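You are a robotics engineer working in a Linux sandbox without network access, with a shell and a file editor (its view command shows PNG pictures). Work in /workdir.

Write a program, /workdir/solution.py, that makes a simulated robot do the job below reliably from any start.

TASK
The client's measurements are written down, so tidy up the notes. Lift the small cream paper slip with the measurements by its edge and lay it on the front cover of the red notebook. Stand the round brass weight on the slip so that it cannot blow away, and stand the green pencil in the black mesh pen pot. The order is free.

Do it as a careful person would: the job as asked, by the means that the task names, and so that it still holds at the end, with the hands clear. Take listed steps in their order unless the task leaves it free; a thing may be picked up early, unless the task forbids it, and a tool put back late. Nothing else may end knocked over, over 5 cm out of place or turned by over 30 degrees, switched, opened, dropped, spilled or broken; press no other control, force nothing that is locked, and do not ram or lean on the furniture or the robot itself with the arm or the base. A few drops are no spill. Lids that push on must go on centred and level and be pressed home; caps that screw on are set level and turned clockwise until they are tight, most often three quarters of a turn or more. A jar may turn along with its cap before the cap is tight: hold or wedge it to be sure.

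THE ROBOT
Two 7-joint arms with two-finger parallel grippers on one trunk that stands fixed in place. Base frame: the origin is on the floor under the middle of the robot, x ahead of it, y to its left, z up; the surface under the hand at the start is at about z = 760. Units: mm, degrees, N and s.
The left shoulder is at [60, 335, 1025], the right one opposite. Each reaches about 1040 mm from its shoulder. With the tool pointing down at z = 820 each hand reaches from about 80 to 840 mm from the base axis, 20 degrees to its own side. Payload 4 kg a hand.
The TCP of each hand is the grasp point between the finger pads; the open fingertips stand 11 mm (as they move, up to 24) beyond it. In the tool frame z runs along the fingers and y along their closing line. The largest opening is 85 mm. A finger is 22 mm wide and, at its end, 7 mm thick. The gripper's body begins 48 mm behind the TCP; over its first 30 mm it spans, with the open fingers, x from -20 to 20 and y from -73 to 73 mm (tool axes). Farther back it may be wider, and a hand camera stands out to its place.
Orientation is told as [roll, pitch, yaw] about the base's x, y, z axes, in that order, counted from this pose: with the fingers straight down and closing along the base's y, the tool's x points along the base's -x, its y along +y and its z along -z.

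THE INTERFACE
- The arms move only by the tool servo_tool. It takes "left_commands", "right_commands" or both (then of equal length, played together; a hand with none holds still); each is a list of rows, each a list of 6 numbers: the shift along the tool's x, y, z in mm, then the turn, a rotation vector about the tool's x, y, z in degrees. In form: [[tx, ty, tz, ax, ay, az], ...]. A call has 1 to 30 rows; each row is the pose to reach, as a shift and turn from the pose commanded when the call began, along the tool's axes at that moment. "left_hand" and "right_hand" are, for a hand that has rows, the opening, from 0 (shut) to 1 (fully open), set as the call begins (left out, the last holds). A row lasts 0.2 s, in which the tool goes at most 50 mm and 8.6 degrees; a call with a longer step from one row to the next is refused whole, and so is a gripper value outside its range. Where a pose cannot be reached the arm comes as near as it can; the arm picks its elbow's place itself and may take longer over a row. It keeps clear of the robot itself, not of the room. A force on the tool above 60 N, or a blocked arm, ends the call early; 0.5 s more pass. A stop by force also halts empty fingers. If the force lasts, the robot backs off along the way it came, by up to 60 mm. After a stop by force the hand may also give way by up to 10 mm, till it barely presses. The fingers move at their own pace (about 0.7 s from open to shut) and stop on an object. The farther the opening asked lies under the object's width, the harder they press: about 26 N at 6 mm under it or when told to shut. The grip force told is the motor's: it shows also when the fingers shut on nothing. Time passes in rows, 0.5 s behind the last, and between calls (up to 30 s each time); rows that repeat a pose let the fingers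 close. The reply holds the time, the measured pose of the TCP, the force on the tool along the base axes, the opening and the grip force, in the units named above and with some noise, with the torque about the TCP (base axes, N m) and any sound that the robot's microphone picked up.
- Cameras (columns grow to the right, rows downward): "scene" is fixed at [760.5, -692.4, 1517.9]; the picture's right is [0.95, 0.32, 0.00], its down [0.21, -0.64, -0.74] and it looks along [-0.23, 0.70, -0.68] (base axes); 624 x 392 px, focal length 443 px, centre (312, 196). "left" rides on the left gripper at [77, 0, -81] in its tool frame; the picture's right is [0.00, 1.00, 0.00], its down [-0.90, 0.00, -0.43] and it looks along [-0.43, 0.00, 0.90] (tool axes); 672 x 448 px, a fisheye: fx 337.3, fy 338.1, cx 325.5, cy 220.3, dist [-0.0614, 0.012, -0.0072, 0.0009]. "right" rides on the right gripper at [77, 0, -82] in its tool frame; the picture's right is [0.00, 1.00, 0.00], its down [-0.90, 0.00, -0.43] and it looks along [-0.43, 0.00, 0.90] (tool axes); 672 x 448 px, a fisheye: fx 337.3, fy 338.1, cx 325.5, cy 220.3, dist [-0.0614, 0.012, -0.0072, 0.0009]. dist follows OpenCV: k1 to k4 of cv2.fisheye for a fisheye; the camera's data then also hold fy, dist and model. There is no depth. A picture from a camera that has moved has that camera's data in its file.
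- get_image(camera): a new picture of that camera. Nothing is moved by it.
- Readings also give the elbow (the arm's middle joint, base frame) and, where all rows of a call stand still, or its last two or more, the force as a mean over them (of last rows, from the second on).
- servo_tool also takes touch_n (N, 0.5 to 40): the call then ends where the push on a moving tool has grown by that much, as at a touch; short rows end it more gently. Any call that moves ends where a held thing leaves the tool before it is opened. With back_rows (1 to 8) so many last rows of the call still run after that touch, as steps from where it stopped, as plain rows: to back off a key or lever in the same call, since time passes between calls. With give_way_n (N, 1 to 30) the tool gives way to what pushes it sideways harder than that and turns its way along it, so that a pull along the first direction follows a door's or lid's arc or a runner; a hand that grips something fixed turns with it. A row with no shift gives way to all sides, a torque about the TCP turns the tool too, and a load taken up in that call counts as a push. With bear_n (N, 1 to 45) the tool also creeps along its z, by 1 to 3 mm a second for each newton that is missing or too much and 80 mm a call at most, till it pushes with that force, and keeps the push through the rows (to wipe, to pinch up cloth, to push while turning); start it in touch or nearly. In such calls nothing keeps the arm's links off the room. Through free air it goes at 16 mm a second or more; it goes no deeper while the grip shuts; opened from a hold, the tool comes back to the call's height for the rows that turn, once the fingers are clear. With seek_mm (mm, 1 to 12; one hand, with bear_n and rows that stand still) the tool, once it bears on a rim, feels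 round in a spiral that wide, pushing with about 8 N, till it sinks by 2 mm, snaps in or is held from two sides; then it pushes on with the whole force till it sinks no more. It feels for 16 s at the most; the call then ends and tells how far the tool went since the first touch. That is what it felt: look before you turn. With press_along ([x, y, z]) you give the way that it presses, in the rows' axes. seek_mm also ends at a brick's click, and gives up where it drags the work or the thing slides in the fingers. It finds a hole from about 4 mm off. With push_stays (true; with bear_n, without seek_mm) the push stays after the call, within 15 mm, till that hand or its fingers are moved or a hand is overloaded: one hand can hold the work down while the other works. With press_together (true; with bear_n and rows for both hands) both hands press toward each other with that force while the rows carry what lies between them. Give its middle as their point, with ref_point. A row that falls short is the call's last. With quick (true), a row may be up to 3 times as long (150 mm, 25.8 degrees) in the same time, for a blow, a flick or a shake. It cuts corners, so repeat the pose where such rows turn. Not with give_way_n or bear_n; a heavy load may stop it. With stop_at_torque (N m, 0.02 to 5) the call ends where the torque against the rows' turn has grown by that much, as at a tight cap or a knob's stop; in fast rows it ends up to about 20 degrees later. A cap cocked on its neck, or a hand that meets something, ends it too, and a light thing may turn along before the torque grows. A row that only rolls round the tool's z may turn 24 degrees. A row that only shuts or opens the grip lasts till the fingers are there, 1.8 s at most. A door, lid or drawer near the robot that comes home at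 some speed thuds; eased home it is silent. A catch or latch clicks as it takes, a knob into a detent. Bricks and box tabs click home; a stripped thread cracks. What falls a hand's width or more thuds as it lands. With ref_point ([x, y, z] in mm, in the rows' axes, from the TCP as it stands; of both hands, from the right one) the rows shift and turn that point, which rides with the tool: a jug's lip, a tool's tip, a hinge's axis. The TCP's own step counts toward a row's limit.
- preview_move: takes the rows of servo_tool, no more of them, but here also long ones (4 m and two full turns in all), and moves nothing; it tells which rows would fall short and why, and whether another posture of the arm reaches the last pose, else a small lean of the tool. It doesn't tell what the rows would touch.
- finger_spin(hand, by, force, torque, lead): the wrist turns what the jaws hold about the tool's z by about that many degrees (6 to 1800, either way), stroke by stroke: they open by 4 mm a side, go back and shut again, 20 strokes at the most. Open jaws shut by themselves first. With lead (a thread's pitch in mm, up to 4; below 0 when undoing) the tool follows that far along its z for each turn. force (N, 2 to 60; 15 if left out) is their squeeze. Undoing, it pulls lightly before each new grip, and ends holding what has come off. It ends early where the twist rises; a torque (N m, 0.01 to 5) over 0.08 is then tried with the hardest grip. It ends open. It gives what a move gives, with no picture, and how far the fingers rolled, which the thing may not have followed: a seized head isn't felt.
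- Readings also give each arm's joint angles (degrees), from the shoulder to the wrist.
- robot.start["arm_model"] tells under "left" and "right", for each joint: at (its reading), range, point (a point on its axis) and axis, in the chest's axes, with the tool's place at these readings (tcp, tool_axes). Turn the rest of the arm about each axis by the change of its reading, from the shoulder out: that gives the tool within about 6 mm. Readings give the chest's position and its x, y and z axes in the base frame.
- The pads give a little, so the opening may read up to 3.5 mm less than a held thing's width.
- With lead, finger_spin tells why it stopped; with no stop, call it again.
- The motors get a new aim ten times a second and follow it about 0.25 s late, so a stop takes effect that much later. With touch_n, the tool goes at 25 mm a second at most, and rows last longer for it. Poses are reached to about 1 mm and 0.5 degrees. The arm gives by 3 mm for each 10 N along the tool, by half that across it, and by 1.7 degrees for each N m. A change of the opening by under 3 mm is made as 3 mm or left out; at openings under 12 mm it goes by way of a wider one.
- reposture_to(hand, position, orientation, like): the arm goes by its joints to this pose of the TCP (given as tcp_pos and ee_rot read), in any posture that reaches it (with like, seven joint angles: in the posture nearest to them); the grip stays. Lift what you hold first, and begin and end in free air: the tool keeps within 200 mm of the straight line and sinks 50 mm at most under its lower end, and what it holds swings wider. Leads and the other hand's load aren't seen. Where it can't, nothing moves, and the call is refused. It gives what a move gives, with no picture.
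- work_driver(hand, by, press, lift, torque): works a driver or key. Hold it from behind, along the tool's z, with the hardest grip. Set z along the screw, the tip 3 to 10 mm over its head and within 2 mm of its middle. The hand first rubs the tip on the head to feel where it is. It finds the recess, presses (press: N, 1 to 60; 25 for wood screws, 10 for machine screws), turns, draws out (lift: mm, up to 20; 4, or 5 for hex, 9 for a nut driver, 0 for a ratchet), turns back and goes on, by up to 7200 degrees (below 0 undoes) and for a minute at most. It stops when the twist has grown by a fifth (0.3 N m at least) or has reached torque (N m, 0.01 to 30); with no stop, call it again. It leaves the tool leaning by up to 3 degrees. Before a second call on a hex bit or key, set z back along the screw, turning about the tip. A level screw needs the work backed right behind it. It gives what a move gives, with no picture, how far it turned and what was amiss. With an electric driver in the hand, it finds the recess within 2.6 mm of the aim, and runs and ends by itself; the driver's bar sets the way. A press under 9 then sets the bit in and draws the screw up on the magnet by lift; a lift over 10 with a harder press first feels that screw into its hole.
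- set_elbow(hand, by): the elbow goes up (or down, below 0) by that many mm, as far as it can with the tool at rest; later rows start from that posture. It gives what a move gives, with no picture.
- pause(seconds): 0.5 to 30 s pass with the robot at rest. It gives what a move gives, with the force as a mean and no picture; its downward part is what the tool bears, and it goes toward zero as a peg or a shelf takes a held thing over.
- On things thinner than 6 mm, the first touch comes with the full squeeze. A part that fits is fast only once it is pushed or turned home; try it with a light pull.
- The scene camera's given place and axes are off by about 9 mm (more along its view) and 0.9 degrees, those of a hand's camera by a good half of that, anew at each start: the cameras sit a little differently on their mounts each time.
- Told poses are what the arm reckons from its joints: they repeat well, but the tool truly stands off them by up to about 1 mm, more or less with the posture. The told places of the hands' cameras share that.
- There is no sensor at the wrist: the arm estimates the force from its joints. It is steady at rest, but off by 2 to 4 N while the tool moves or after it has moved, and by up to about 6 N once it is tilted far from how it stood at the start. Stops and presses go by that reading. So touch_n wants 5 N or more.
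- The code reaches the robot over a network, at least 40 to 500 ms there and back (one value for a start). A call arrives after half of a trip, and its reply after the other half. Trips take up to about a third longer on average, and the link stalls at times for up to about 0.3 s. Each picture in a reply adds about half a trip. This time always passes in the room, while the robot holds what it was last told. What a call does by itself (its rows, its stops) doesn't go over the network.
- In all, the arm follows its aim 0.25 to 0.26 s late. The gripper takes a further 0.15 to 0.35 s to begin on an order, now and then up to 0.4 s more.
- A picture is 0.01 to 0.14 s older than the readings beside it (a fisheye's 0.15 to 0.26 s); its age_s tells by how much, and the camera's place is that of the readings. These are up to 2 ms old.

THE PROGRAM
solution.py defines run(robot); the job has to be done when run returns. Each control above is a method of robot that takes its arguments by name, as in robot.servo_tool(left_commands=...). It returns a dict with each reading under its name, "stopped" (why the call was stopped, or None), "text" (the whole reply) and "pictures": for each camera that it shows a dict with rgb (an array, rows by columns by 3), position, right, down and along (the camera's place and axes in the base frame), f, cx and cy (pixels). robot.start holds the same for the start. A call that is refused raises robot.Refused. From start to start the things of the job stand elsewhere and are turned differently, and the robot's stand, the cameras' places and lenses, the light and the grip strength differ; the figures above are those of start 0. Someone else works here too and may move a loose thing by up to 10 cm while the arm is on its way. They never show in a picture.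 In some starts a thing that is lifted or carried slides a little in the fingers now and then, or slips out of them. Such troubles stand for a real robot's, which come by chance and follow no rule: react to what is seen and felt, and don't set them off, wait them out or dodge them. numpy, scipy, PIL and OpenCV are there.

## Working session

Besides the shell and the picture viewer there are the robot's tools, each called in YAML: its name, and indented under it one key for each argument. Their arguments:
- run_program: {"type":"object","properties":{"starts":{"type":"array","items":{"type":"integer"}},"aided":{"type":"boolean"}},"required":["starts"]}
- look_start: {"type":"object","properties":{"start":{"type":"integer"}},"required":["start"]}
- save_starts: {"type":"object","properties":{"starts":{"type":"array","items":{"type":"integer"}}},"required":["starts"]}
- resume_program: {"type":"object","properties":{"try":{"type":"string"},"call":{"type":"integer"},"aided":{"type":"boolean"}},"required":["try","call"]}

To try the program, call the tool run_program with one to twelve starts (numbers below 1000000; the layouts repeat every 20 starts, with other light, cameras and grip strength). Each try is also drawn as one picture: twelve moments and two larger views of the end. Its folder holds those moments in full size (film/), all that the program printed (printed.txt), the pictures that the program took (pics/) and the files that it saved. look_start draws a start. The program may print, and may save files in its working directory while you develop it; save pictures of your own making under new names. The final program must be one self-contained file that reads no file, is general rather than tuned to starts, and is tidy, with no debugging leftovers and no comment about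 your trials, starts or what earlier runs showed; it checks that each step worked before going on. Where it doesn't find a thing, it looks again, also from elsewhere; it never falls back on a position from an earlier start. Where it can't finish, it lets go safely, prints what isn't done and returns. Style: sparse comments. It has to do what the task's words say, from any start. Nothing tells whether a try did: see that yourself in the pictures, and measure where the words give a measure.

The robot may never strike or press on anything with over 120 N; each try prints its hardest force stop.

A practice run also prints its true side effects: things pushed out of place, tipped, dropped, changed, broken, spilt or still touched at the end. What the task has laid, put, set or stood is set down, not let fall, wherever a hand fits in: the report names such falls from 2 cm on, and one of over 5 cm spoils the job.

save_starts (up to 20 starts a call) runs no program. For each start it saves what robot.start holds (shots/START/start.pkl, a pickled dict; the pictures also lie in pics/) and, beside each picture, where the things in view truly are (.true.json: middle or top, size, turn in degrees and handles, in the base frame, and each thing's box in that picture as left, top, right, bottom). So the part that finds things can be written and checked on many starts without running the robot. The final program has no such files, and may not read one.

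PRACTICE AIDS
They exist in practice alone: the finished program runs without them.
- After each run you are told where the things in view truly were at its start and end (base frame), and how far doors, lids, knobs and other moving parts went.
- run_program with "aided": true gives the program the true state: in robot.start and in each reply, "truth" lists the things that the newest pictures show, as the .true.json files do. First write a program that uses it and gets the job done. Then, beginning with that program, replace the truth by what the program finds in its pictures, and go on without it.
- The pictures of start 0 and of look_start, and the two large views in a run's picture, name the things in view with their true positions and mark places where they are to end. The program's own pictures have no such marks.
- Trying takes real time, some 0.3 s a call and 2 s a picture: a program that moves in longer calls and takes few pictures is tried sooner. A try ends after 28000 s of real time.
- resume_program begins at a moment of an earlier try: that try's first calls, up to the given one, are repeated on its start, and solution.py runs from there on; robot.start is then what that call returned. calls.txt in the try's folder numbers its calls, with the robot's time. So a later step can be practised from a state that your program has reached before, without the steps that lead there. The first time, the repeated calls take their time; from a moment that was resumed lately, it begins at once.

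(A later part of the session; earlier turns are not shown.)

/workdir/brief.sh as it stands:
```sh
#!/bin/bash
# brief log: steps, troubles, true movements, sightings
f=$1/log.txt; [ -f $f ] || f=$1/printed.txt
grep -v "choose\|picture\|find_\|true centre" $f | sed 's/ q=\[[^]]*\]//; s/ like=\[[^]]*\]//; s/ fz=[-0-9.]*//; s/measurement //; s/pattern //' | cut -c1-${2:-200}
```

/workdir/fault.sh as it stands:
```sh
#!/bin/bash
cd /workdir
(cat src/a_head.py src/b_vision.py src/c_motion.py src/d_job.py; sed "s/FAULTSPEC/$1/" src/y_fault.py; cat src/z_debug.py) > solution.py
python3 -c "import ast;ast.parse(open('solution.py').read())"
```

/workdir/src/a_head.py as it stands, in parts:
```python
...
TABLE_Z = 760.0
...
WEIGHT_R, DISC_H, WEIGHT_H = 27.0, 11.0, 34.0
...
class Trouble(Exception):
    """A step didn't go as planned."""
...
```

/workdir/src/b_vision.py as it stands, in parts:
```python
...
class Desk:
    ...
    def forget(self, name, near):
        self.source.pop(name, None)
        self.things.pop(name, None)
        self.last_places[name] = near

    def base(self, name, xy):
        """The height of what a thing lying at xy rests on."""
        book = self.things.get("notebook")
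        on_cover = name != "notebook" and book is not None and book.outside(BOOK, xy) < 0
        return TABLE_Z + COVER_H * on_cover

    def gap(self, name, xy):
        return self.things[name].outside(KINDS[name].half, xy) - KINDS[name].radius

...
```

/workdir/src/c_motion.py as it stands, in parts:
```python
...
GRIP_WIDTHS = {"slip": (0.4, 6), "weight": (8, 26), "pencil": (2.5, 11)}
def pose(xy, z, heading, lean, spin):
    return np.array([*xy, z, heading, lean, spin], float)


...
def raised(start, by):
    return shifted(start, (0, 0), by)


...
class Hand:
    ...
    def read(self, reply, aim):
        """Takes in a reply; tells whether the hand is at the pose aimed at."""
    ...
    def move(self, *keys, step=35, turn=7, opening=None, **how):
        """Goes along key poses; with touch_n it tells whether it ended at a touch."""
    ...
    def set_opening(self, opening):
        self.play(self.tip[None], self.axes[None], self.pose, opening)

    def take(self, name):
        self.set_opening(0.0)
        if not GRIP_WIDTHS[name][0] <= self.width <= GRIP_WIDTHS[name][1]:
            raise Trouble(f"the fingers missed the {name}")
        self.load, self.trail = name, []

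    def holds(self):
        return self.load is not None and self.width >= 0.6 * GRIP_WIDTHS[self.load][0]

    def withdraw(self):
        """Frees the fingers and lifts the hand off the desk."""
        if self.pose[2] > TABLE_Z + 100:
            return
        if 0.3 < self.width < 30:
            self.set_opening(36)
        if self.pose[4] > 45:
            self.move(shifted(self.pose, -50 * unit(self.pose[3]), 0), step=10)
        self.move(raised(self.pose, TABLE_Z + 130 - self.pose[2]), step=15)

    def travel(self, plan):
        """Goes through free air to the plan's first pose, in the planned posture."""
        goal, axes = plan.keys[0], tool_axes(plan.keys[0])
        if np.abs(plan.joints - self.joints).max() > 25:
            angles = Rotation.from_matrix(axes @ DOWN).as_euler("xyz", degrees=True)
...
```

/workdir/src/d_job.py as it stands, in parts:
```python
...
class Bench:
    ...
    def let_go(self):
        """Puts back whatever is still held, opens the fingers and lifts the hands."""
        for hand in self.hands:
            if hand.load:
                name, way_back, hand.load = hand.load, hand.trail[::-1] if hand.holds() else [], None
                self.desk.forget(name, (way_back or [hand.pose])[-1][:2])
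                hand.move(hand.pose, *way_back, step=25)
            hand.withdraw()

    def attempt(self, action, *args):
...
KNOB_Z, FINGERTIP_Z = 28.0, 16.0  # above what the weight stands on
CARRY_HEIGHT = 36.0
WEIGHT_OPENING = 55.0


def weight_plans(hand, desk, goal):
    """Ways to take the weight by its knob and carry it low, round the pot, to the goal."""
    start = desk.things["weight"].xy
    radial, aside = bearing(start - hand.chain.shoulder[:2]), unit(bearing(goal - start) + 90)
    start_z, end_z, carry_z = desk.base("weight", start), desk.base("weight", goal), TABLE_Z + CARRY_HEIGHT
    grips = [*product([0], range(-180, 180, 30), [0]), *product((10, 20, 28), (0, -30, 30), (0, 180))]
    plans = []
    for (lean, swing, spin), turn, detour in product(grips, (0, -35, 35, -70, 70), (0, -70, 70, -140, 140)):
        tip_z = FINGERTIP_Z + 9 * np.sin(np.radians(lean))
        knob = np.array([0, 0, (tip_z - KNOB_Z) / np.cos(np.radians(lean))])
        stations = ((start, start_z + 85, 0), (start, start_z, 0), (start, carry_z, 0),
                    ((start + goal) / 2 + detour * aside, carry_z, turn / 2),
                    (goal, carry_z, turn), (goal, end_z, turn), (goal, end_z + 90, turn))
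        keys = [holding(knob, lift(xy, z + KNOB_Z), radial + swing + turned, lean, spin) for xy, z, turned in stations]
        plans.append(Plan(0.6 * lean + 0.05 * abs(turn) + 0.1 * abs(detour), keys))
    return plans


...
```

run_program:
  starts: [3,5,21,24,27,29]
  aided: true

```text
start 3: the program ran to its end; ended at 256 s after 137 calls; force stops 0; side effects: none; picture: runs/016_start3/film.png
truly, at the start (base frame, mm): measurement slip middle [750.0, 90.0, 760.0], its own corners [[685.0, 26.0, 760.0], [789.0, 8.0, 760.0], [815.0, 154.0, 760.0], [711.0, 172.0, 760.0]], 100% lying open; notebook middle [569.0, 41.0, 766.0], turned 11.0 degrees; pattern weight middle [721.0, -186.0, 777.0], turned 137.0 degrees; pencil middle [450.0, -171.0, 763.0], turned -90.0 degrees; pen pot middle [606.0, -308.0, 809.0], turned 119.0 degrees
truly, at the end (base frame, mm): measurement slip middle [573.0, 41.0, 773.0], its own corners [[531.0, -39.0, 773.0], [635.0, -25.0, 773.0], [615.0, 121.0, 773.0], [511.0, 108.0, 773.0]], 100% lying open; notebook middle [569.0, 41.0, 766.0], turned 11.0 degrees; pattern weight middle [575.0, 43.0, 790.0], turned 136.0 degrees; pencil middle [621.0, -335.0, 849.0], turned -28.0 degrees; pen pot middle [606.0, -308.0, 809.0], turned 119.0 degrees
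FAULT gap -15.919364272785508
FAULT dropped weight at [ 626.  -40.  812. -108.    0.    0.]
trouble: the weight slipped out of the fingers
trouble: the weight slipped out of the fingers
trouble: the weight slipped out of the fingers
done

start 5: the program ran to its end; ended at 211 s after 109 calls; force stops 0; side effects: none; picture: runs/016_start5/film.png
truly, at the start (base frame, mm): measurement slip middle [750.0, 140.0, 760.0], its own corners [[685.0, 76.0, 760.0], [789.0, 58.0, 760.0], [815.0, 204.0, 760.0], [711.0, 222.0, 760.0]], 100% lying open; notebook middle [402.0, 133.0, 766.0], turned -44.0 degrees; pattern weight middle [634.0, 47.0, 777.0], turned 166.0 degrees; pencil middle [450.0, -121.0, 763.0], turned -90.0 degrees; pen pot middle [673.0, -227.0, 809.0], turned -100.0 degrees
truly, at the end (base frame, mm): measurement slip middle [405.0, 133.0, 773.0], its own corners [[315.0, 118.0, 773.0], [389.0, 43.0, 773.0], [494.0, 147.0, 773.0], [421.0, 222.0, 773.0]], 100% lying open; notebook middle [401.0, 134.0, 766.0], turned -44.0 degrees; pattern weight middle [408.0, 128.0, 790.0], turned 175.0 degrees; pencil middle [680.0, -259.0, 849.0], turned -44.0 degrees; pen pot middle [673.0, -229.0, 809.0], turned -101.0 degrees
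FAULT gap 19.871318550684116
FAULT dropped weight at [507.  95. 812.  93.   0.   0.]
trouble: the weight slipped out of the fingers
done

start 21: the program ran to its end; ended at 272 s after 113 calls; force stops 0; side effects: none; picture: runs/016_start21/film.png
truly, at the start (base frame, mm): measurement slip middle [700.0, 90.0, 760.0], its own corners [[635.0, 26.0, 760.0], [739.0, 8.0, 760.0], [765.0, 154.0, 760.0], [661.0, 172.0, 760.0]], 100% lying open; notebook middle [420.0, 89.0, 766.0], turned 2.0 degrees; pattern weight middle [715.0, -78.0, 777.0], turned 61.0 degrees; pencil middle [400.0, -171.0, 763.0], turned -90.0 degrees; pen pot middle [577.0, -317.0, 809.0], turned 176.0 degrees
truly, at the end (base frame, mm): measurement slip middle [423.0, 90.0, 773.0], its own corners [[373.0, 14.0, 773.0], [478.0, 18.0, 773.0], [473.0, 166.0, 773.0], [368.0, 162.0, 773.0]], 100% lying open; notebook middle [420.0, 89.0, 766.0], turned 2.0 degrees; pattern weight middle [424.0, 90.0, 790.0], turned 69.0 degrees; pencil middle [578.0, -348.0, 849.0], turned -91.0 degrees; pen pot middle [577.0, -317.0, 809.0], turned 176.0 degrees
FAULT gap -15.245376110648772
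FAULT dropped weight at [487.  54. 814.  -9.  10.   0.]
trouble: the weight slipped out of the fingers
done

start 24: the program ran to its end; ended at 231 s after 107 calls; force stops 0; side effects: none; picture: runs/016_start24/film.png
truly, at the start (base frame, mm): measurement slip middle [700.0, 140.0, 760.0], its own corners [[635.0, 76.0, 760.0], [739.0, 58.0, 760.0], [765.0, 204.0, 760.0], [661.0, 222.0, 760.0]], 100% lying open; notebook middle [525.0, 98.0, 766.0], turned 156.0 degrees; pattern weight middle [752.0, -63.0, 777.0], turned 75.0 degrees; pencil middle [400.0, -121.0, 763.0], turned -90.0 degrees; pen pot middle [618.0, -224.0, 809.0], turned 137.0 degrees
truly, at the end (base frame, mm): measurement slip middle [516.0, 104.0, 773.0], its own corners [[439.0, 56.0, 773.0], [536.0, 16.0, 773.0], [593.0, 152.0, 773.0], [497.0, 193.0, 773.0]], 100% lying open; notebook middle [519.0, 101.0, 766.0], turned 156.0 degrees; pattern weight middle [520.0, 98.0, 790.0], turned 78.0 degrees; pencil middle [635.0, -250.0, 849.0], turned -59.0 degrees; pen pot middle [618.0, -224.0, 809.0], turned 137.0 degrees
FAULT gap 7.036709908054863
FAULT dropped weight at [592.  53. 814.  22.  10. 180.]
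trouble: the weight slipped out of the fingers
done

start 27: the program ran to its end; ended at 242 s after 128 calls; force stops 0; side effects: none; picture: runs/016_start27/film.png
truly, at the start (base frame, mm): measurement slip middle [700.0, 190.0, 760.0], its own corners [[635.0, 126.0, 760.0], [739.0, 108.0, 760.0], [765.0, 254.0, 760.0], [661.0, 272.0, 760.0]], 100% lying open; notebook middle [304.0, 153.0, 766.0], turned 14.0 degrees; pattern weight middle [506.0, 13.0, 777.0], turned -13.0 degrees; pencil middle [400.0, -71.0, 763.0], turned -90.0 degrees; pen pot middle [508.0, -146.0, 809.0], turned -131.0 degrees
truly, at the end (base frame, mm): measurement slip middle [303.0, 154.0, 773.0], its own corners [[327.0, 242.0, 773.0], [228.0, 206.0, 773.0], [278.0, 67.0, 773.0], [377.0, 102.0, 773.0]], 100% lying open; notebook middle [304.0, 153.0, 767.0], turned 14.0 degrees; pattern weight middle [303.0, 154.0, 790.0], turned -13.0 degrees; pencil middle [541.0, -147.0, 849.0], turned -31.0 degrees; pen pot middle [511.0, -146.0, 809.0], turned -130.0 degrees
FAULT gap 6.080821935945863
FAULT dropped weight at [413.  78. 812.  -6.   0.   0.]
trouble: the weight slipped out of the fingers
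trouble: the fingers missed the weight
trouble while letting go: the left hand didn't get there: stopped in row 6 (left hand): the held thing left the tool; the commanded pose is now the measured one
trouble: the fingers missed the weight
done

start 29: the program ran to its end; ended at 253 s after 118 calls; force stops 0; side effects: none; picture: runs/016_start29/film.png
truly, at the start (base frame, mm): measurement slip middle [700.0, 90.0, 760.0], its own corners [[635.0, 26.0, 760.0], [739.0, 8.0, 760.0], [765.0, 154.0, 760.0], [661.0, 172.0, 760.0]], 100% lying open; notebook middle [330.0, 98.0, 766.0], turned 11.0 degrees; pattern weight middle [687.0, -59.0, 777.0], turned -60.0 degrees; pencil middle [400.0, -171.0, 763.0], turned -90.0 degrees; pen pot middle [665.0, -272.0, 809.0], turned 170.0 degrees
truly, at the end (base frame, mm): measurement slip middle [332.0, 99.0, 773.0], its own corners [[294.0, 16.0, 773.0], [397.0, 36.0, 773.0], [370.0, 181.0, 773.0], [266.0, 162.0, 773.0]], 100% lying open; notebook middle [329.0, 98.0, 766.0], turned 10.0 degrees; pattern weight middle [336.0, 97.0, 790.0], turned -52.0 degrees; pencil middle [697.0, -279.0, 849.0], turned -15.0 degrees; pen pot middle [666.0, -272.0, 809.0], turned 169.0 degrees
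FAULT gap 22.0244662892499
FAULT dropped weight at [443.  49. 812. -96.   0.   0.]
trouble: the weight slipped out of the fingers
done
```

```bash
cd /workdir && for s in 27 24; do echo == $s; ./brief.sh runs/016_start$s 170 | sed -n '/FAULT gap/,/>> stand_pencil/p' | grep -v "repos" ; done
```

```text
== 27
FAULT gap 6.080821935945863
  [55] t=128.8 servo left 6 {} p=[413.1, 78.3, 836.9] w=18.8 
      ~ weight [505.0, 13.0, 812.0] -> [412.0, 78.0, 813.0] yaw -13.0 tilt 0
  [56] t=130.0 servo left 1 {'left_hand': 0.4} p=[413.3, 78.2, 836.8] w=33.5 
      ~ weight [412.0, 78.0, 813.0] -> [418.0, 82.0, 786.0] yaw -20.0 tilt 21
  [57] t=131.3 servo left 1 {'left_hand': 0.0} p=[413.3, 78.2, 836.7] w=0.0 
FAULT dropped weight at [413.  78. 812.  -6.   0.   0.]
trouble: the weight slipped out of the fingers
>> let_go
  [58] t=132.1 servo left 1 {} p=[413.3, 78.2, 836.7] w=0.0 
  [59] t=134.1 servo left 6 {} p=[413.7, 78.1, 914.6] w=0.0 
>> weigh_down
>> search
    saw scene slip [303.1, 153.5] 110 s=0.99 err=[0.1, -0.5]; weight [408.2, 96.3] -0 s=0.70 err=[-9.8, 14.3]; pot [509.9, -145.5] 0 s=0.89 err=[1.9, 0.5]; pencil [400.4,
  [61] t=136.2 servo left 5 {} p=[439.4, 103.2, 1030.6] w=0.0 
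  [62] t=137.9 servo left 1 {'left_hand': 1.0} p=[439.1, 102.9, 1031.2] w=84.8 
    saw left weight [415.8, 80.5] -0 s=1.00 err=[-2.2, -1.5]; pot [509.8, -145.5] 0 s=0.89 err=[1.8, 0.5]; pencil [400.4, -71.6] 270 s=1.00 err=[0.4, -0.6]
  [64] t=140.0 servo left 5 {} p=[333.5, 158.4, 1037.7] w=84.8 
    saw left notebook [306.3, 153.8] 105 s=0.82 err=[2.3, 0.8]; slip [303.3, 153.5] 110 s=0.99 err=[0.3, -0.5]; weight [419.4, 79.8] -0 s=0.98 err=[1.4, -2.2]; pencil [40
>> carry_weight
  [67] t=143.6 servo left 7 {} p=[460.5, 86.2, 951.7] w=84.8 
    saw left weight [415.8, 81.2] -0 s=1.00 err=[-2.2, -0.8]; pot [509.8, -144.3] 0 s=0.89 err=[1.8, 1.7]; pencil [400.9, -72.3] 270 s=1.00 err=[0.9, -1.3]
  [70] t=146.9 servo left 4 {} p=[416.1, 81.0, 885.1] w=84.8 
  [71] t=148.3 servo left 4 {'left_hand': 0.65} p=[415.6, 81.5, 828.0] w=54.8 
  [72] t=150.1 servo left 6 {'touch_n': 7} p=[416.1, 81.4, 800.1] w=54.8 
  [73] t=151.9 servo left 1 {'left_hand': 0.0} p=[418.2, 78.9, 805.0] w=37.6 
      ~ weight [418.0, 82.0, 786.0] -> [420.0, 86.0, 785.0] yaw -20.0 tilt 19
trouble: the fingers missed the weight
>> let_go
  [74] t=153.5 servo left 8 {} p=[416.3, 81.3, 876.8] w=0.0 ['stopped in row 6 (left hand): the held thing left the tool; the commanded pose is now the measured one']
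      ~ weight [420.0, 86.0, 785.0] -> [422.0, 82.0, 785.0] yaw -21.0 tilt 19
trouble while letting go: the left hand didn't get there: stopped in row 6 (left hand): the held thing left the tool; the commanded pose is now the measured one
>> weigh_down
>> carry_weight
  [75] t=154.9 servo left 4 {} p=[457.6, 88.8, 951.9] w=0.0 
  [76] t=156.8 servo left 1 {'left_hand': 1.0} p=[457.3, 88.7, 951.8] w=84.8 
    saw left weight [420.1, 81.2] -0 s=1.00 err=[-1.9, -0.8]; pot [509.6, -144.3] 0 s=0.89 err=[1.6, 1.7]; pencil [400.8, -71.7] 270 s=1.00 err=[0.8, -0.7]
  [78] t=159.1 servo left 4 {} p=[420.0, 81.3, 885.3] w=84.8 
  [79] t=160.5 servo left 4 {'left_hand': 0.65} p=[419.8, 81.0, 828.6] w=54.8 
  [80] t=162.3 servo left 6 {'touch_n': 7} p=[420.1, 80.9, 799.9] w=54.8 
  [81] t=164.2 servo left 1 {'left_hand': 0.0} p=[421.6, 78.8, 803.9] w=37.6 
      ~ weight [422.0, 82.0, 785.0] -> [423.0, 86.0, 784.0] yaw -19.0 tilt 18
trouble: the fingers missed the weight
>> let_go
  [82] t=166.3 servo left 8 {} p=[421.1, 81.3, 910.4] w=37.6 
      ~ weight [423.0, 86.0, 784.0] -> [423.0, 89.0, 891.0] yaw -19.0 tilt 18
>> weigh_down
>> carry_weight
  [83] t=167.6 servo left 3 {} p=[461.5, 88.1, 952.5] w=37.6 
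      ~ weight [423.0, 89.0, 891.0] -> [461.0, 96.0, 933.0] yaw -5.0 tilt 18
  [84] t=169.2 servo left 1 {'left_hand': 1.0} p=[461.2, 87.6, 952.3] w=85.2 ['heard: thud']
      ~ weight [461.0, 96.0, 933.0] -> [456.0, 100.0, 777.0] yaw -10.0 tilt 0
    saw left weight [456.9, 100.6] 0 s=1.00 err=[0.9, 0.6]; pot [509.5, -144.2] 0 s=0.89 err=[1.5, 1.8]; pencil [400.5, -72.2] 270 s=1.00 err=[0.5, -1.2]
  [86] t=171.3 servo left 3 {} p=[457.4, 100.8, 884.7] w=85.2 
  [87] t=172.7 servo left 4 {'left_hand': 0.65} p=[456.2, 100.9, 827.9] w=55.2 
  [88] t=174.4 servo left 6 {'touch_n': 7} p=[456.7, 100.4, 800.7] w=55.2 
  [89] t=176.0 servo left 1 {'left_hand': 0.0} p=[456.8, 100.4, 801.0] w=18.4 
  [90] t=177.6 servo left 5 {} p=[457.4, 101.0, 836.4] w=18.4 
      ~ weight [456.0, 100.0, 777.0] -> [457.0, 101.0, 813.0] yaw -10.0 tilt 0
  [91] t=180.2 servo left 10 {} p=[303.8, 154.5, 836.8] w=18.4 
      ~ weight [457.0, 101.0, 813.0] -> [304.0, 154.0, 813.0] yaw -11.0 tilt 0
>> moved
    saw scene slip [303.3, 153.5] 110 s=0.99 err=[0.3, -0.5]; pot [509.5, -144.2] 0 s=0.89 err=[1.5, 1.8]; pencil [400.5, -72.2] 270 s=1.00 err=[0.5, -1.2]
<< moved False
  [93] t=181.5 servo left 2 {} p=[302.8, 152.3, 831.0] w=18.4 
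      ~ weight [303.0, 154.0, 813.0] -> [302.0, 152.0, 807.0] yaw -10.0 tilt 0
  [94] t=183.6 servo left 12 {'touch_n': 5} p=[303.1, 154.1, 814.4] w=18.4 ['TOUCH 8 ']
      ~ weight [302.0, 152.0, 807.0] -> [303.0, 154.0, 791.0] yaw -10.0 tilt 0
  [95] t=185.0 servo left 1 {'left_hand': 0.53} p=[303.4, 153.8, 814.2] w=45.6 
  [96] t=186.8 servo left 6 {} p=[302.6, 153.6, 903.9] w=45.6 
>> weigh_down
  [98] t=190.5 servo left 1 {'left_hand': 1.0} p=[334.7, 158.1, 1044.4] w=85.2 
    saw left notebook [306.3, 153.8] 105 s=0.87 err=[2.3, 0.8]; slip [302.4, 154.4] 110 s=0.99 err=[-0.6, 0.4]; weight [303.3, 153.8] 0 s=1.00 err=[0.3, -0.2]; pencil [40
<< weigh_down True
>> stand_pencil
== 24
FAULT gap 7.036709908054863
  [54] t=130.5 servo right 7 {} p=[634.1, 18.8, 837.1] w=18.9 
      ~ weight [750.0, -61.0, 813.0] -> [638.0, 19.0, 813.0] yaw 74.0 tilt 0
  [55] t=132.0 servo right 3 {} p=[587.2, 51.5, 836.9] w=18.9 
      ~ weight [638.0, 19.0, 813.0] -> [592.0, 52.0, 812.0] yaw 75.0 tilt 0
  [56] t=133.2 servo right 1 {'right_hand': 0.4} p=[588.1, 51.7, 838.2] w=34.1 
      ~ weight [592.0, 52.0, 812.0] -> [606.0, 45.0, 785.0] yaw 74.0 tilt 19
  [57] t=134.5 servo right 1 {'right_hand': 0.0} p=[588.1, 51.6, 838.2] w=0.0 
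      ~ weight [606.0, 45.0, 785.0] -> [610.0, 45.0, 784.0] yaw 76.0 tilt 17
FAULT dropped weight at [592.  53. 814.  22.  10. 180.]
trouble: the weight slipped out of the fingers
>> let_go
  [58] t=135.5 servo right 1 {} p=[587.3, 52.1, 837.3] w=0.0 
  [59] t=137.2 servo right 6 {} p=[587.5, 51.5, 913.8] w=0.0 
>> weigh_down
>> search
    saw scene notebook [521.0, 100.0] 66 s=0.92 err=[-4.0, 2.0]; slip [521.7, 101.5] 68 s=1.00 err=[-1.3, 0.5]; weight [599.8, 44.9] 0 s=0.95 err=[-13.2, -0.1]; pot [611.
>> carry_weight
    saw left notebook [521.0, 99.4] 66 s=0.92 err=[-4.0, 1.4]; slip [522.7, 100.9] 68 s=1.00 err=[-0.3, -0.1]; weight [609.9, 48.2] -0 s=1.00 err=[-3.1, 3.2]
  [65] t=150.3 servo left 3 {} p=[610.0, 48.7, 885.3] w=85.2 
  [66] t=151.7 servo left 4 {'left_hand': 0.65} p=[609.9, 47.9, 827.7] w=55.2 
  [67] t=153.4 servo left 6 {'touch_n': 7} p=[610.0, 48.6, 800.2] w=55.2 
  [68] t=155.3 servo left 1 {'left_hand': 0.0} p=[610.5, 47.8, 800.3] w=17.9 
      ~ slip [523.0, 101.0, 773.0] -> [517.0, 104.0, 773.0] yaw None tilt None open 1.0
      ~ notebook [525.0, 98.0, 766.0] -> [520.0, 101.0, 766.0] yaw 156.0 tilt 0
      ~ weight [613.0, 45.0, 784.0] -> [609.0, 44.0, 777.0] yaw 78.0 tilt 0
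  [69] t=156.9 servo left 5 {} p=[609.5, 48.4, 836.8] w=17.9 
      ~ weight [609.0, 44.0, 777.0] -> [608.0, 45.0, 814.0] yaw 78.0 tilt 0
  [70] t=158.7 servo left 6 {} p=[522.1, 101.8, 837.0] w=17.9 
      ~ weight [608.0, 45.0, 814.0] -> [520.0, 98.0, 814.0] yaw 78.0 tilt 0
>> moved
    saw scene notebook [521.0, 99.4] 66 s=0.92 err=[2.0, -1.6]; slip [522.6, 100.9] 68 s=1.00 err=[6.6, -3.1]; pot [611.2, -215.0] 0 s=0.87 err=[-6.8, 9.0]; pencil [400.5
<< moved False
  [72] t=160.0 servo left 2 {} p=[521.3, 101.5, 830.2] w=17.9 
      ~ weight [520.0, 98.0, 814.0] -> [520.0, 98.0, 807.0] yaw 78.0 tilt 0
  [73] t=162.1 servo left 11 {'touch_n': 5} p=[521.8, 101.0, 813.6] w=17.9 ['TOUCH 8 ']
      ~ weight [520.0, 98.0, 807.0] -> [520.0, 98.0, 791.0] yaw 78.0 tilt 0
  [74] t=163.3 servo left 1 {'left_hand': 0.53} p=[521.9, 101.0, 813.9] w=44.9 
  [75] t=165.1 servo left 6 {} p=[520.8, 101.9, 903.1] w=44.9 
>> weigh_down
  [76] t=166.9 servo left 6 {} p=[536.1, 130.1, 1043.9] w=44.9 
  [77] t=168.3 servo left 1 {'left_hand': 1.0} p=[536.5, 130.0, 1044.0] w=84.8 
    saw left notebook [516.0, 103.0] 66 s=0.99 err=[-3.0, 2.0]; slip [516.3, 104.9] 67 s=1.00 err=[0.3, 0.9]; weight [520.1, 98.7] -0 s=1.00 err=[0.1, 0.7]
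<< weigh_down True
>> stand_pencil
```

```bash
cd /workdir && python3 - <<'E'
p='src/c_motion.py'; s=open(p).read()
old=s[s.index('    def take(self, name):'):s.index('    def withdraw(self):')]
new='''    def take(self, name):
        opening = self.width
        self.set_opening(0.0)
        if not GRIP_WIDTHS[name][0] <= self.width <= GRIP_WIDTHS[name][1]:
            self.set_opening(opening)
            raise Trouble(f"the fingers missed the {name}")
        self.load, self.trail = name, []

    def holds(self):
        return self.load is not None and self.width >= 0.6 * GRIP_WIDTHS[self.load][0]

    def put_back(self):
        """Takes what is still held back along its way; where that is barred, straight down till it rests."""
        try:
            if self.holds():
                self.move(self.pose, *self.trail[::-1], step=20)
        except Trouble:
            if self.holds():
                self.move(raised(self.pose, TABLE_Z + 5 - self.pose[2]), step=5, touch_n=6)
        finally:
            self.load = None

'''
s=s.replace(old,new)
open(p,'w').write(s)
p='src/d_job.py'; s=open(p).read()
old=s[s.index('                name, way_back, hand.load ='):s.index('            hand.withdraw()\n')]
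new='''                name = hand.load
                hand.put_back()
                self.desk.forget(name, hand.tip[:2])
'''
s=s.replace(old,new)
s=s.replace('''carry_z = desk.base("weight", start), desk.base("weight", goal), TABLE_Z + CARRY_HEIGHT
''','''carry_z = desk.base("weight", start), desk.base("weight", goal), TABLE_Z + CARRY_HEIGHT
    if start_z == TABLE_Z and desk.gap("notebook", start) < WEIGHT_R - 6:
        start_z += PROPPED
''')
s=s.replace('''CARRY_HEIGHT = 36.0
''','''CARRY_HEIGHT = 36.0
PROPPED = 8.0  # how much higher the knob is when the weight leans on the notebook's edge
''')
open(p,'w').write(s)
E
./fault.sh "('weight', -4, 23)"; ls runs/016_start24/pics | head -40
```

```text
000_left.json
000_left.png
000_right.json
000_right.png
000_scene.json
000_scene.png
006_right.json
006_right.png
010_right.json
010_right.png
015_left.json
015_left.png
019_left.json
019_left.png
023_left.json
023_left.png
029_scene.json
029_scene.png
036_left.json
036_left.png
044_scene.json
044_scene.png
046_scene.json
046_scene.png
056_left.json
056_left.png
061_right.json
061_right.png
076_scene.json
076_scene.png
081_left.json
081_left.png
089_scene.json
089_scene.png
097_left.json
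097_left.png
101_right.json
101_right.png
105_right.json
105_right.png
```

run_program:
  starts: [27,24,33,34,36,37,38,39]
  aided: true

```text
start 27: the program ran to its end; ended at 267 s after 150 calls; force stops 0; side effects: none; picture: runs/017_start27/film.png
truly, at the start (base frame, mm): measurement slip middle [700.0, 190.0, 760.0], its own corners [[635.0, 126.0, 760.0], [739.0, 108.0, 760.0], [765.0, 254.0, 760.0], [661.0, 272.0, 760.0]], 100% lying open; notebook middle [304.0, 153.0, 766.0], turned 14.0 degrees; pattern weight middle [506.0, 13.0, 777.0], turned -13.0 degrees; pencil middle [400.0, -71.0, 763.0], turned -90.0 degrees; pen pot middle [508.0, -146.0, 809.0], turned -131.0 degrees
truly, at the end (base frame, mm): measurement slip middle [303.0, 155.0, 773.0], its own corners [[328.0, 242.0, 773.0], [229.0, 208.0, 773.0], [278.0, 68.0, 773.0], [377.0, 103.0, 773.0]], 100% lying open; notebook middle [304.0, 153.0, 767.0], turned 14.0 degrees; pattern weight middle [303.0, 154.0, 790.0], turned -18.0 degrees; pencil middle [539.0, -147.0, 849.0], turned -9.0 degrees; pen pot middle [508.0, -146.0, 809.0], turned -131.0 degrees
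FAULT gap 12.482221571098659
FAULT dropped weight at [419.  74. 812.  -6.   0.   0.]
trouble: the weight slipped out of the fingers
trouble: the weight slipped out of the fingers
trouble: the weight slipped out of the fingers
trouble: the fingers missed the weight
trouble: the weight slipped out of the fingers
done

start 24: the program ran to its end; ended at 230 s after 108 calls; force stops 0; side effects: none; picture: runs/017_start24/film.png
truly, at the start (base frame, mm): measurement slip middle [700.0, 140.0, 760.0], its own corners [[635.0, 76.0, 760.0], [739.0, 58.0, 760.0], [765.0, 204.0, 760.0], [661.0, 222.0, 760.0]], 100% lying open; notebook middle [525.0, 98.0, 766.0], turned 156.0 degrees; pattern weight middle [752.0, -63.0, 777.0], turned 75.0 degrees; pencil middle [400.0, -121.0, 763.0], turned -90.0 degrees; pen pot middle [618.0, -224.0, 809.0], turned 137.0 degrees
truly, at the end (base frame, mm): measurement slip middle [513.0, 106.0, 773.0], its own corners [[434.0, 62.0, 773.0], [528.0, 17.0, 773.0], [592.0, 151.0, 773.0], [497.0, 196.0, 773.0]], 100% lying open; notebook middle [519.0, 101.0, 766.0], turned 156.0 degrees; pattern weight middle [518.0, 102.0, 790.0], turned 77.0 degrees; pencil middle [635.0, -250.0, 849.0], turned -58.0 degrees; pen pot middle [618.0, -224.0, 809.0], turned 137.0 degrees
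FAULT gap 13.043286250380028
FAULT dropped weight at [597.  49. 813.  22.  10. 180.]
trouble: the weight slipped out of the fingers
done

start 33: the program ran to its end; ended at 207 s after 105 calls; force stops 0; side effects: none; picture: runs/017_start33/film.png
truly, at the start (base frame, mm): measurement slip middle [700.0, 190.0, 760.0], its own corners [[635.0, 126.0, 760.0], [739.0, 108.0, 760.0], [765.0, 254.0, 760.0], [661.0, 272.0, 760.0]], 100% lying open; notebook middle [356.0, 136.0, 766.0], turned -5.0 degrees; pattern weight middle [578.0, 178.0, 777.0], turned 2.0 degrees; pencil middle [400.0, -71.0, 763.0], turned -90.0 degrees; pen pot middle [593.0, -136.0, 809.0], turned 106.0 degrees
truly, at the end (base frame, mm): measurement slip middle [359.0, 139.0, 773.0], its own corners [[304.0, 67.0, 773.0], [409.0, 62.0, 773.0], [415.0, 210.0, 773.0], [310.0, 215.0, 773.0]], 100% lying open; notebook middle [355.0, 136.0, 766.0], turned -5.0 degrees; pattern weight middle [362.0, 141.0, 791.0], turned -5.0 degrees; pencil middle [625.0, -135.0, 849.0], turned 0.0 degrees; pen pot middle [594.0, -136.0, 809.0], turned 106.0 degrees
FAULT gap 16.166500235118548
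FAULT dropped weight at [456. 156. 812.  73.   0.   0.]
trouble: the weight slipped out of the fingers
done

start 34: the program ran to its end; ended at 209 s after 105 calls; force stops 0; side effects: none; picture: runs/017_start34/film.png
truly, at the start (base frame, mm): measurement slip middle [700.0, 90.0, 760.0], its own corners [[635.0, 26.0, 760.0], [739.0, 8.0, 760.0], [765.0, 154.0, 760.0], [661.0, 172.0, 760.0]], 100% lying open; notebook middle [294.0, 17.0, 766.0], turned -94.0 degrees; pattern weight middle [653.0, -73.0, 777.0], turned -168.0 degrees; pencil middle [400.0, -171.0, 763.0], turned -90.0 degrees; pen pot middle [602.0, -269.0, 809.0], turned 172.0 degrees
truly, at the end (base frame, mm): measurement slip middle [296.0, 16.0, 773.0], its own corners [[226.0, 74.0, 773.0], [218.0, -31.0, 773.0], [365.0, -43.0, 775.0], [374.0, 62.0, 775.0]], 100% lying open; notebook middle [294.0, 17.0, 766.0], turned -94.0 degrees; pattern weight middle [297.0, 17.0, 790.0], turned 177.0 degrees; pencil middle [613.0, -299.0, 849.0], turned -76.0 degrees; pen pot middle [602.0, -269.0, 809.0], turned 171.0 degrees
FAULT gap 21.360182135743294
FAULT dropped weight at [422. -16. 812. -66.   0.   0.]
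trouble: the weight slipped out of the fingers
done

start 36: the program ran to its end; ended at 230 s after 116 calls; force stops 0; side effects: none; picture: runs/017_start36/film.png
truly, at the start (base frame, mm): measurement slip middle [700.0, 140.0, 760.0], its own corners [[635.0, 76.0, 760.0], [739.0, 58.0, 760.0], [765.0, 204.0, 760.0], [661.0, 222.0, 760.0]], 100% lying open; notebook middle [307.0, 100.0, 766.0], turned 34.0 degrees; pattern weight middle [581.0, 71.0, 777.0], turned 90.0 degrees; pencil middle [400.0, -121.0, 763.0], turned -90.0 degrees; pen pot middle [634.0, -184.0, 809.0], turned 107.0 degrees
truly, at the end (base frame, mm): measurement slip middle [309.0, 100.0, 773.0], its own corners [[306.0, 10.0, 773.0], [393.0, 67.0, 773.0], [312.0, 191.0, 773.0], [224.0, 133.0, 773.0]], 100% lying open; notebook middle [307.0, 100.0, 766.0], turned 34.0 degrees; pattern weight middle [310.0, 101.0, 790.0], turned 100.0 degrees; pencil middle [666.0, -191.0, 849.0], turned -14.0 degrees; pen pot middle [635.0, -184.0, 809.0], turned 108.0 degrees
FAULT gap 22.538770239475266
FAULT dropped weight at [ 441.   88.  812. -207.    0.    0.]
trouble: the weight slipped out of the fingers
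done

start 37: the program ran to its end; ended at 352 s after 150 calls; force stops 0; side effects: none; picture: runs/017_start37/film.png
truly, at the start (base frame, mm): measurement slip middle [700.0, 140.0, 760.0], its own corners [[635.0, 76.0, 760.0], [739.0, 58.0, 760.0], [765.0, 204.0, 760.0], [661.0, 222.0, 760.0]], 100% lying open; notebook middle [370.0, 204.0, 766.0], turned 90.0 degrees; pattern weight middle [763.0, -83.0, 777.0], turned 132.0 degrees; pencil middle [400.0, -121.0, 763.0], turned -90.0 degrees; pen pot middle [595.0, -201.0, 809.0], turned -18.0 degrees
truly, at the end (base frame, mm): measurement slip middle [369.0, 204.0, 773.0], its own corners [[288.0, 245.0, 773.0], [303.0, 142.0, 773.0], [450.0, 163.0, 773.0], [435.0, 267.0, 773.0]], 100% lying open; notebook middle [370.0, 204.0, 766.0], turned 90.0 degrees; pattern weight middle [370.0, 204.0, 790.0], turned 129.0 degrees; pencil middle [625.0, -208.0, 850.0], turned -105.0 degrees; pen pot middle [595.0, -201.0, 809.0], turned -18.0 degrees
FAULT gap 22.48477208323256
FAULT dropped weight at [492. 116. 813.  20.  10. 180.]
trouble: the weight slipped out of the fingers
trouble: the pencil can't be lined up with the pot
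done

start 38: the program ran to its end; ended at 260 s after 118 calls; force stops 0; side effects: none; picture: runs/017_start38/film.png
truly, at the start (base frame, mm): measurement slip middle [750.0, 140.0, 760.0], its own corners [[685.0, 76.0, 760.0], [789.0, 58.0, 760.0], [815.0, 204.0, 760.0], [711.0, 222.0, 760.0]], 100% lying open; notebook middle [427.0, 69.0, 766.0], turned -99.0 degrees; pattern weight middle [800.0, -97.0, 777.0], turned 129.0 degrees; pencil middle [450.0, -121.0, 763.0], turned -90.0 degrees; pen pot middle [792.0, -243.0, 809.0], turned 92.0 degrees
truly, at the end (base frame, mm): measurement slip middle [428.0, 64.0, 773.0], its own corners [[357.0, 121.0, 773.0], [352.0, 16.0, 773.0], [499.0, 8.0, 773.0], [505.0, 113.0, 773.0]], 100% lying open; notebook middle [427.0, 69.0, 766.0], turned -99.0 degrees; pattern weight middle [433.0, 66.0, 790.0], turned 102.0 degrees; pencil middle [825.0, -243.0, 849.0], turned -1.0 degrees; pen pot middle [794.0, -243.0, 809.0], turned 91.0 degrees
FAULT gap 8.047110798214565
FAULT dropped weight at [537.  21. 815.  23.  20. 180.]
trouble: the weight slipped out of the fingers
done

start 39: the program ran to its end; ended at 234 s after 119 calls; force stops 0; side effects: none; picture: runs/017_start39/film.png
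truly, at the start (base frame, mm): measurement slip middle [750.0, 190.0, 760.0], its own corners [[685.0, 126.0, 760.0], [789.0, 108.0, 760.0], [815.0, 254.0, 760.0], [711.0, 272.0, 760.0]], 100% lying open; notebook middle [441.0, 167.0, 766.0], turned 103.0 degrees; pattern weight middle [653.0, 205.0, 777.0], turned 5.0 degrees; pencil middle [450.0, -71.0, 763.0], turned -90.0 degrees; pen pot middle [812.0, -168.0, 809.0], turned 150.0 degrees
truly, at the end (base frame, mm): measurement slip middle [440.0, 170.0, 773.0], its own corners [[356.0, 204.0, 773.0], [380.0, 102.0, 773.0], [524.0, 136.0, 773.0], [500.0, 238.0, 773.0]], 100% lying open; notebook middle [441.0, 167.0, 766.0], turned 103.0 degrees; pattern weight middle [440.0, 169.0, 790.0], turned 0.0 degrees; pencil middle [839.0, -184.0, 849.0], turned -63.0 degrees; pen pot middle [812.0, -168.0, 809.0], turned 150.0 degrees
FAULT gap -3.5680561007556757
FAULT dropped weight at [543. 186. 811.  78.   0.   0.]
trouble: the weight slipped out of the fingers
done
```

```bash
cd /workdir && ./brief.sh runs/017_start27 150 | sed -n '/FAULT gap/,/>> stand_pencil/p' | grep "~\|trouble\|_hand': 0.0\|TOUCH\|stopped\|thud" ; echo; sed -n '/>> stand_pencil/,$p' runs/017_start37/log.txt | sed 's/ q=\[[^]]*\]//; s/ like=\[[^]]*\]//; s/ fz=[-0-9.]*//' | grep -v "picture" | cut -c1-190 | head -70
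```

```text
      ~ weight [506.0, 12.0, 813.0] -> [418.0, 74.0, 813.0] yaw -18.0 tilt 0
      ~ weight [418.0, 74.0, 813.0] -> [428.0, 76.0, 784.0] yaw -23.0 tilt 16
  [57] t=130.8 servo left 1 {'left_hand': 0.0} p=[419.0, 74.1, 836.4] w=0.0 
trouble: the weight slipped out of the fingers
  [68] t=143.8 servo left 1 {'left_hand': 0.0} p=[427.5, 75.9, 808.5] w=18.4 
  [69] t=145.3 servo left 4 {} p=[426.1, 75.9, 836.2] w=0.0 ['stopped in row 4 (left hand): the held thing left the tool; the commanded pose is now th
trouble: the weight slipped out of the fingers
  [80] t=158.4 servo left 1 {'left_hand': 0.0} p=[427.6, 75.3, 808.2] w=18.4 
  [81] t=159.8 servo left 4 {} p=[427.4, 75.2, 836.8] w=0.0 ['stopped in row 4 (left hand): the held thing left the tool; the commanded pose is now th
      ~ weight [429.0, 75.0, 784.0] -> [432.0, 75.0, 784.0] yaw -22.0 tilt 15
trouble: the weight slipped out of the fingers
  [92] t=173.6 servo left 1 {'left_hand': 0.0} p=[430.7, 73.6, 802.8] w=37.6 
      ~ weight [432.0, 75.0, 784.0] -> [433.0, 81.0, 783.0] yaw -19.0 tilt 15
trouble: the fingers missed the weight
  [101] t=187.0 servo left 1 {'left_hand': 0.0} p=[431.2, 80.4, 800.5] w=18.8 
      ~ weight [433.0, 81.0, 783.0] -> [433.0, 80.0, 777.0] yaw -9.0 tilt 0
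  [102] t=188.4 servo left 5 {} p=[431.1, 80.0, 836.5] w=0.0 ['stopped in row 5 (left hand): the held thing left the tool; the commanded pose is now t
trouble: the weight slipped out of the fingers
  [111] t=200.8 servo left 1 {'left_hand': 0.0} p=[432.2, 80.1, 800.4] w=18.8 
      ~ weight [432.0, 80.0, 777.0] -> [432.0, 79.0, 814.0] yaw -11.0 tilt 1
      ~ weight [432.0, 79.0, 814.0] -> [302.0, 155.0, 813.0] yaw -15.0 tilt 1
      ~ weight [302.0, 155.0, 813.0] -> [302.0, 155.0, 808.0] yaw -14.0 tilt 0
  [116] t=208.1 servo left 12 {'touch_n': 5} p=[302.7, 154.2, 813.7] w=18.4 ['TOUCH 8 ']
      ~ weight [302.0, 155.0, 808.0] -> [302.0, 154.0, 791.0] yaw -15.0 tilt 0

>> stand_pencil
>> carry_pencil
    choose left n=3 0.0s (3.2, [430.0, 390.0, 1110.0, -35.0, 20.0, 100.0], [430.0, 390.0, 1110.0, -35.0, 20.0, 100.0])
  [78] t=197.5 repos left 0 {} p=[423.3, 395.0, 1132.4] w=84.7 
    choose right n=96 0.1s (2.9, [586.0, -158.0, 1009.0, 14.0, 0.0, 90.0], [586.0, -158.0, 1009.0, 14.0, 0.0, 90.0])
  [79] t=200.4 repos right 0 {} p=[585.8, -157.7, 1033.1] w=0.0 
  [80] t=202.3 servo right 1 {'right_hand': 1.0} p=[585.7, -157.9, 1033.3] w=84.7 
    saw right pot [596.5, -199.6] 0 s=0.76 err=[1.5, 1.4]
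    choose right n=96 0.1s (3.2, [378.0, -85.0, 945.0, 32.0, 0.0, 90.0], [378.0, -85.0, 945.0, 32.0, 0.0, 90.0])
  [82] t=205.9 repos right 0 {} p=[378.2, -85.1, 969.9] w=84.7 
    saw right pencil [400.7, -117.7] 270 s=1.00 err=[0.7, 3.3]
    choose right n=50 0.3s (22.0, [401.0, -160.0, 852.0, -90.0, -42.0, 0.0], [542.0, -186.0, 981.0, -15.0, 41.0, 0.0])
    choose right n=50 0.3s (22.0, [401.0, -160.0, 852.0, -90.0, -42.0, 0.0], [542.0, -186.0, 981.0, -15.0, 41.0, 0.0])
  [85] t=221.9 repos right 0 {} p=[400.7, -175.9, 870.0] w=84.7 
  [86] t=223.8 servo right 5 {'right_hand': 0.35} p=[402.1, -176.0, 799.5] w=30.3 
  [87] t=226.1 servo right 8 {'touch_n': 5} p=[401.1, -176.6, 785.1] w=30.3 ['TOUCH 7 ']
  [88] t=227.2 servo right 1 {} p=[401.1, -176.6, 786.0] w=30.3 
  [89] t=228.8 servo right 1 {'right_hand': 0.0} p=[401.2, -176.6, 786.1] w=8.2 
  [90] t=232.5 servo right 14 {} p=[400.9, -175.1, 917.2] w=8.2 
      ~ pencil [400.0, -121.0, 763.0] -> [400.0, -120.0, 894.0] yaw -173.0 tilt 90
  [91] t=238.1 servo right 24 {} p=[513.3, -177.6, 1038.1] w=8.2 
      ~ pencil [400.0, -120.0, 894.0] -> [528.0, -182.0, 979.0] yaw -15.0 tilt 7
    saw right pot [597.7, -199.7] 0 s=0.70 err=[2.7, 1.3]
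    saw scene notebook [368.1, 206.1] 0 s=0.98 err=[-1.9, 2.1]; slip [367.4, 204.1] 8 s=1.00 err=[-1.6, 0.1]; weight [368.4, 204.0] 0 s=1.00 err=[-1.6, -0.0]; pot [597.7, -199.7] 0 s=0.70 er
     find_held_pencil [100.15474094   0.         160.28109017]
     true centre in tool [27.5 -0.7 30.2] tilt 7 foot z [893.0, 1065.0] est foot [ 558.5 -188.8  833.3]
  [95] t=243.0 servo right 6 {} p=[528.4, -181.9, 1101.7] w=8.2 
      ~ pencil [528.0, -182.0, 979.0] -> [527.0, -182.0, 1041.0] yaw -15.0 tilt 23
    saw right pot [596.2, -201.2] 0 s=0.72 err=[1.2, -0.2]
    saw scene notebook [368.0, 206.1] 0 s=0.98 err=[-2.0, 2.1]; slip [367.4, 204.1] 8 s=1.00 err=[-1.6, 0.1]; weight [368.4, 204.0] 0 s=1.00 err=[-1.6, -0.0]; pot [596.2, -201.2] 0 s=0.72 er
     find_held_pencil [94.34462751  0.         87.97778845]
     true centre in tool [26.8 -0.4 30.2] tilt 23 foot z [960.0, 1121.0] est foot [ 491.3 -172.4  960.1]
  [99] t=248.5 servo right 8 {} p=[513.1, -179.3, 1037.9] w=8.2 
      ~ pencil [527.0, -182.0, 1041.0] -> [527.0, -183.0, 978.0] yaw -15.0 tilt 8
    saw right pot [597.6, -199.7] 0 s=0.73 err=[2.6, 1.3]
    saw scene notebook [368.0, 206.1] 0 s=0.98 err=[-2.0, 2.1]; slip [367.3, 204.1] 8 s=1.00 err=[-1.7, 0.1]; weight [368.3, 204.0] 0 s=1.00 err=[-1.7, -0.0]; pot [597.6, -199.7] 0 s=0.73 er
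     find_held_pencil [100.15474094   0.         160.28109017]
     true centre in tool [26.9  0.  30. ] tilt 8 foot z [893.0, 1065.0] est foot [ 553.9 -190.4  832.2]
  [103] t=253.3 servo right 6 {} p=[528.4, -181.9, 1102.2] w=8.2 
      ~ pencil [527.0, -183.0, 979.0] -> [527.0, -182.0, 1041.0] yaw -15.0 tilt 23
    saw right pot [596.1, -199.7] 0 s=0.72 err=[1.1, 1.3]
    saw scene notebook [368.0, 206.1] 0 s=0.98 err=[-2.0, 2.1]; slip [367.3, 204.1] 8 s=1.00 err=[-1.7, 0.1]; weight [368.3, 204.0] 0 s=1.00 err=[-1.7, -0.0]; pot [596.1, -199.7] 0 s=0.72 er
     find_held_pencil [94.34462751  0.         87.97778845]
     true centre in tool [27.1 -0.7 30.6] tilt 23 foot z [961.0, 1122.0] est foot [ 491.8 -171.6  960.6]
  [107] t=258.9 servo right 9 {} p=[513.6, -178.7, 1038.2] w=8.2 
      ~ pencil [527.0, -182.0, 1041.0] -> [527.0, -183.0, 979.0] yaw -15.0 tilt 8
trouble: the pencil can't be lined up with the pot
>> let_go
  [108] t=264.1 servo right 22 {} p=[524.9, -181.6, 1102.0] w=8.2 
      ~ pencil [527.0, -183.0, 979.0] -> [528.0, -182.0, 1041.0] yaw -15.0 tilt 19
  [109] t=269.3 servo right 22 {} p=[441.2, -172.9, 991.9] w=8.2 
      ~ pencil [528.0, -182.0, 1041.0] -> [422.0, -136.0, 948.0] yaw -63.0 tilt 66
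  [110] t=274.6 servo right 22 {} p=[400.7, -177.5, 787.0] w=7.1 
      ~ pencil [422.0, -136.0, 948.0] -> [400.0, -122.0, 764.0] yaw -180.0 tilt 90
  [111] t=276.2 servo right 1 {'right_hand': 0.42} p=[400.5, -177.4, 785.8] w=36.0 
      ~ pencil [400.0, -122.0, 764.0] -> [403.0, -122.0, 764.0] yaw -180.0 tilt 90
  [112] t=278.9 servo right 9 {} p=[399.8, -178.1, 908.8] w=36.0 
>> stand_pencil
    saw scene notebook [367.9, 206.1] 0 s=0.98 err=[-2.1, 2.1]; slip [367.3, 204.1] 8 s=1.00 err=[-1.7, 0.1]; weight [368.3, 204.0] 0 s=1.00 err=[-1.7, -0.0]; pot [596.1, -199.7] 0 s=0.72 er
     pencil_stands_in False
    choose right n=32 0.1s (10.7, [485.0, -307.0, 1019.0, 44.0, 35.0, 180.0], [485.0, -307.0, 1019.0, 44.0, 35.0, 180.0])
  [116] t=284.1 repos right 0 {} p=[474.4, -317.0, 1038.5] w=36.0 
  [117] t=285.9 servo right 1 {'right_hand': 1.0} p=[474.5, -317.2, 1038.4] w=85.3 
    saw right notebook [367.9, 206.1] 0 s=0.98 err=[-2.1, 2.1]; slip [367.3, 204.1] 8 s=1.00 err=[-1.7, 0.1]; weight [368.3, 204.0] 0 s=1.00 err=[-1.7, -0.0]; pot [596.2, -198.2] 0 s=0.88 er
    choose right n=32 0.1s (5.3, [524.0, -176.0, 1068.0, -36.0, 25.0, 315.0], [524.0, -176.0, 1068.0, -36.0, 25.0, 315.0])
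  [119] t=291.0 repos right 0 {} p=[515.8, -169.8, 1090.2] w=85.3 
    saw right pot [594.8, -199.7] 0 s=0.93 err=[-0.2, 1.3]
     pencil_stands_in False
>> carry_pencil
>> search
```

```bash
cd /workdir && ls runs/017_start37/pics | grep png | tr '\n' ' '; grep -n "picture" runs/017_start37/log.txt | tr '\n' ' '
```

```text
000_left.png 000_right.png 000_scene.png 006_right.png 010_right.png 016_left.png 020_left.png 024_left.png 031_scene.png 039_left.png 048_scene.png 051_scene.png 061_left.png 066_right.png 080_scene.png 085_left.png 093_scene.png 101_left.png 105_right.png 109_right.png 120_right.png 121_scene.png 124_right.png 125_scene.png 128_right.png 129_scene.png 132_right.png 133_scene.png 141_left.png 142_right.png 143_scene.png 146_right.png 149_right.png 150_scene.png 153_right.png 156_right.png 167_right.png 168_scene.png 170_scene.png 176_left.png 177_right.png 178_scene.png 180_scene.png 8:  [4] picture right 12:  [7] picture right 18:  [11] picture left 22:  [14] picture left 27:  [17] picture left 39:  [22] picture scene 50:  [28] picture left 61:  [34] picture scene 67:  [36] picture scene 82:  [44] picture left 91:  [48] picture right 115:  [59] picture scene 122:  [63] picture left 136:  [70] picture scene 150:  [77] picture left 160:  [81] picture right 164:  [84] picture right 177:  [93] picture right 178:  [94] picture scene 185:  [97] picture right 186:  [98] picture scene 193:  [101] picture right 194:  [102] picture scene 201:  [105] picture right 202:  [106] picture scene 221:  [113] picture left 222:  [114] picture right 223:  [115] picture scene 229:  [118] picture right 233:  [121] picture right 238:  [122] picture scene 242:  [125] picture right 246:  [128] picture right 259:  [137] picture right 260:  [138] picture scene 268:  [140] picture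 scene 279:  [146] picture left 280:  [147] picture right 281:  [148] picture scene 288:  [150] picture scene 
```

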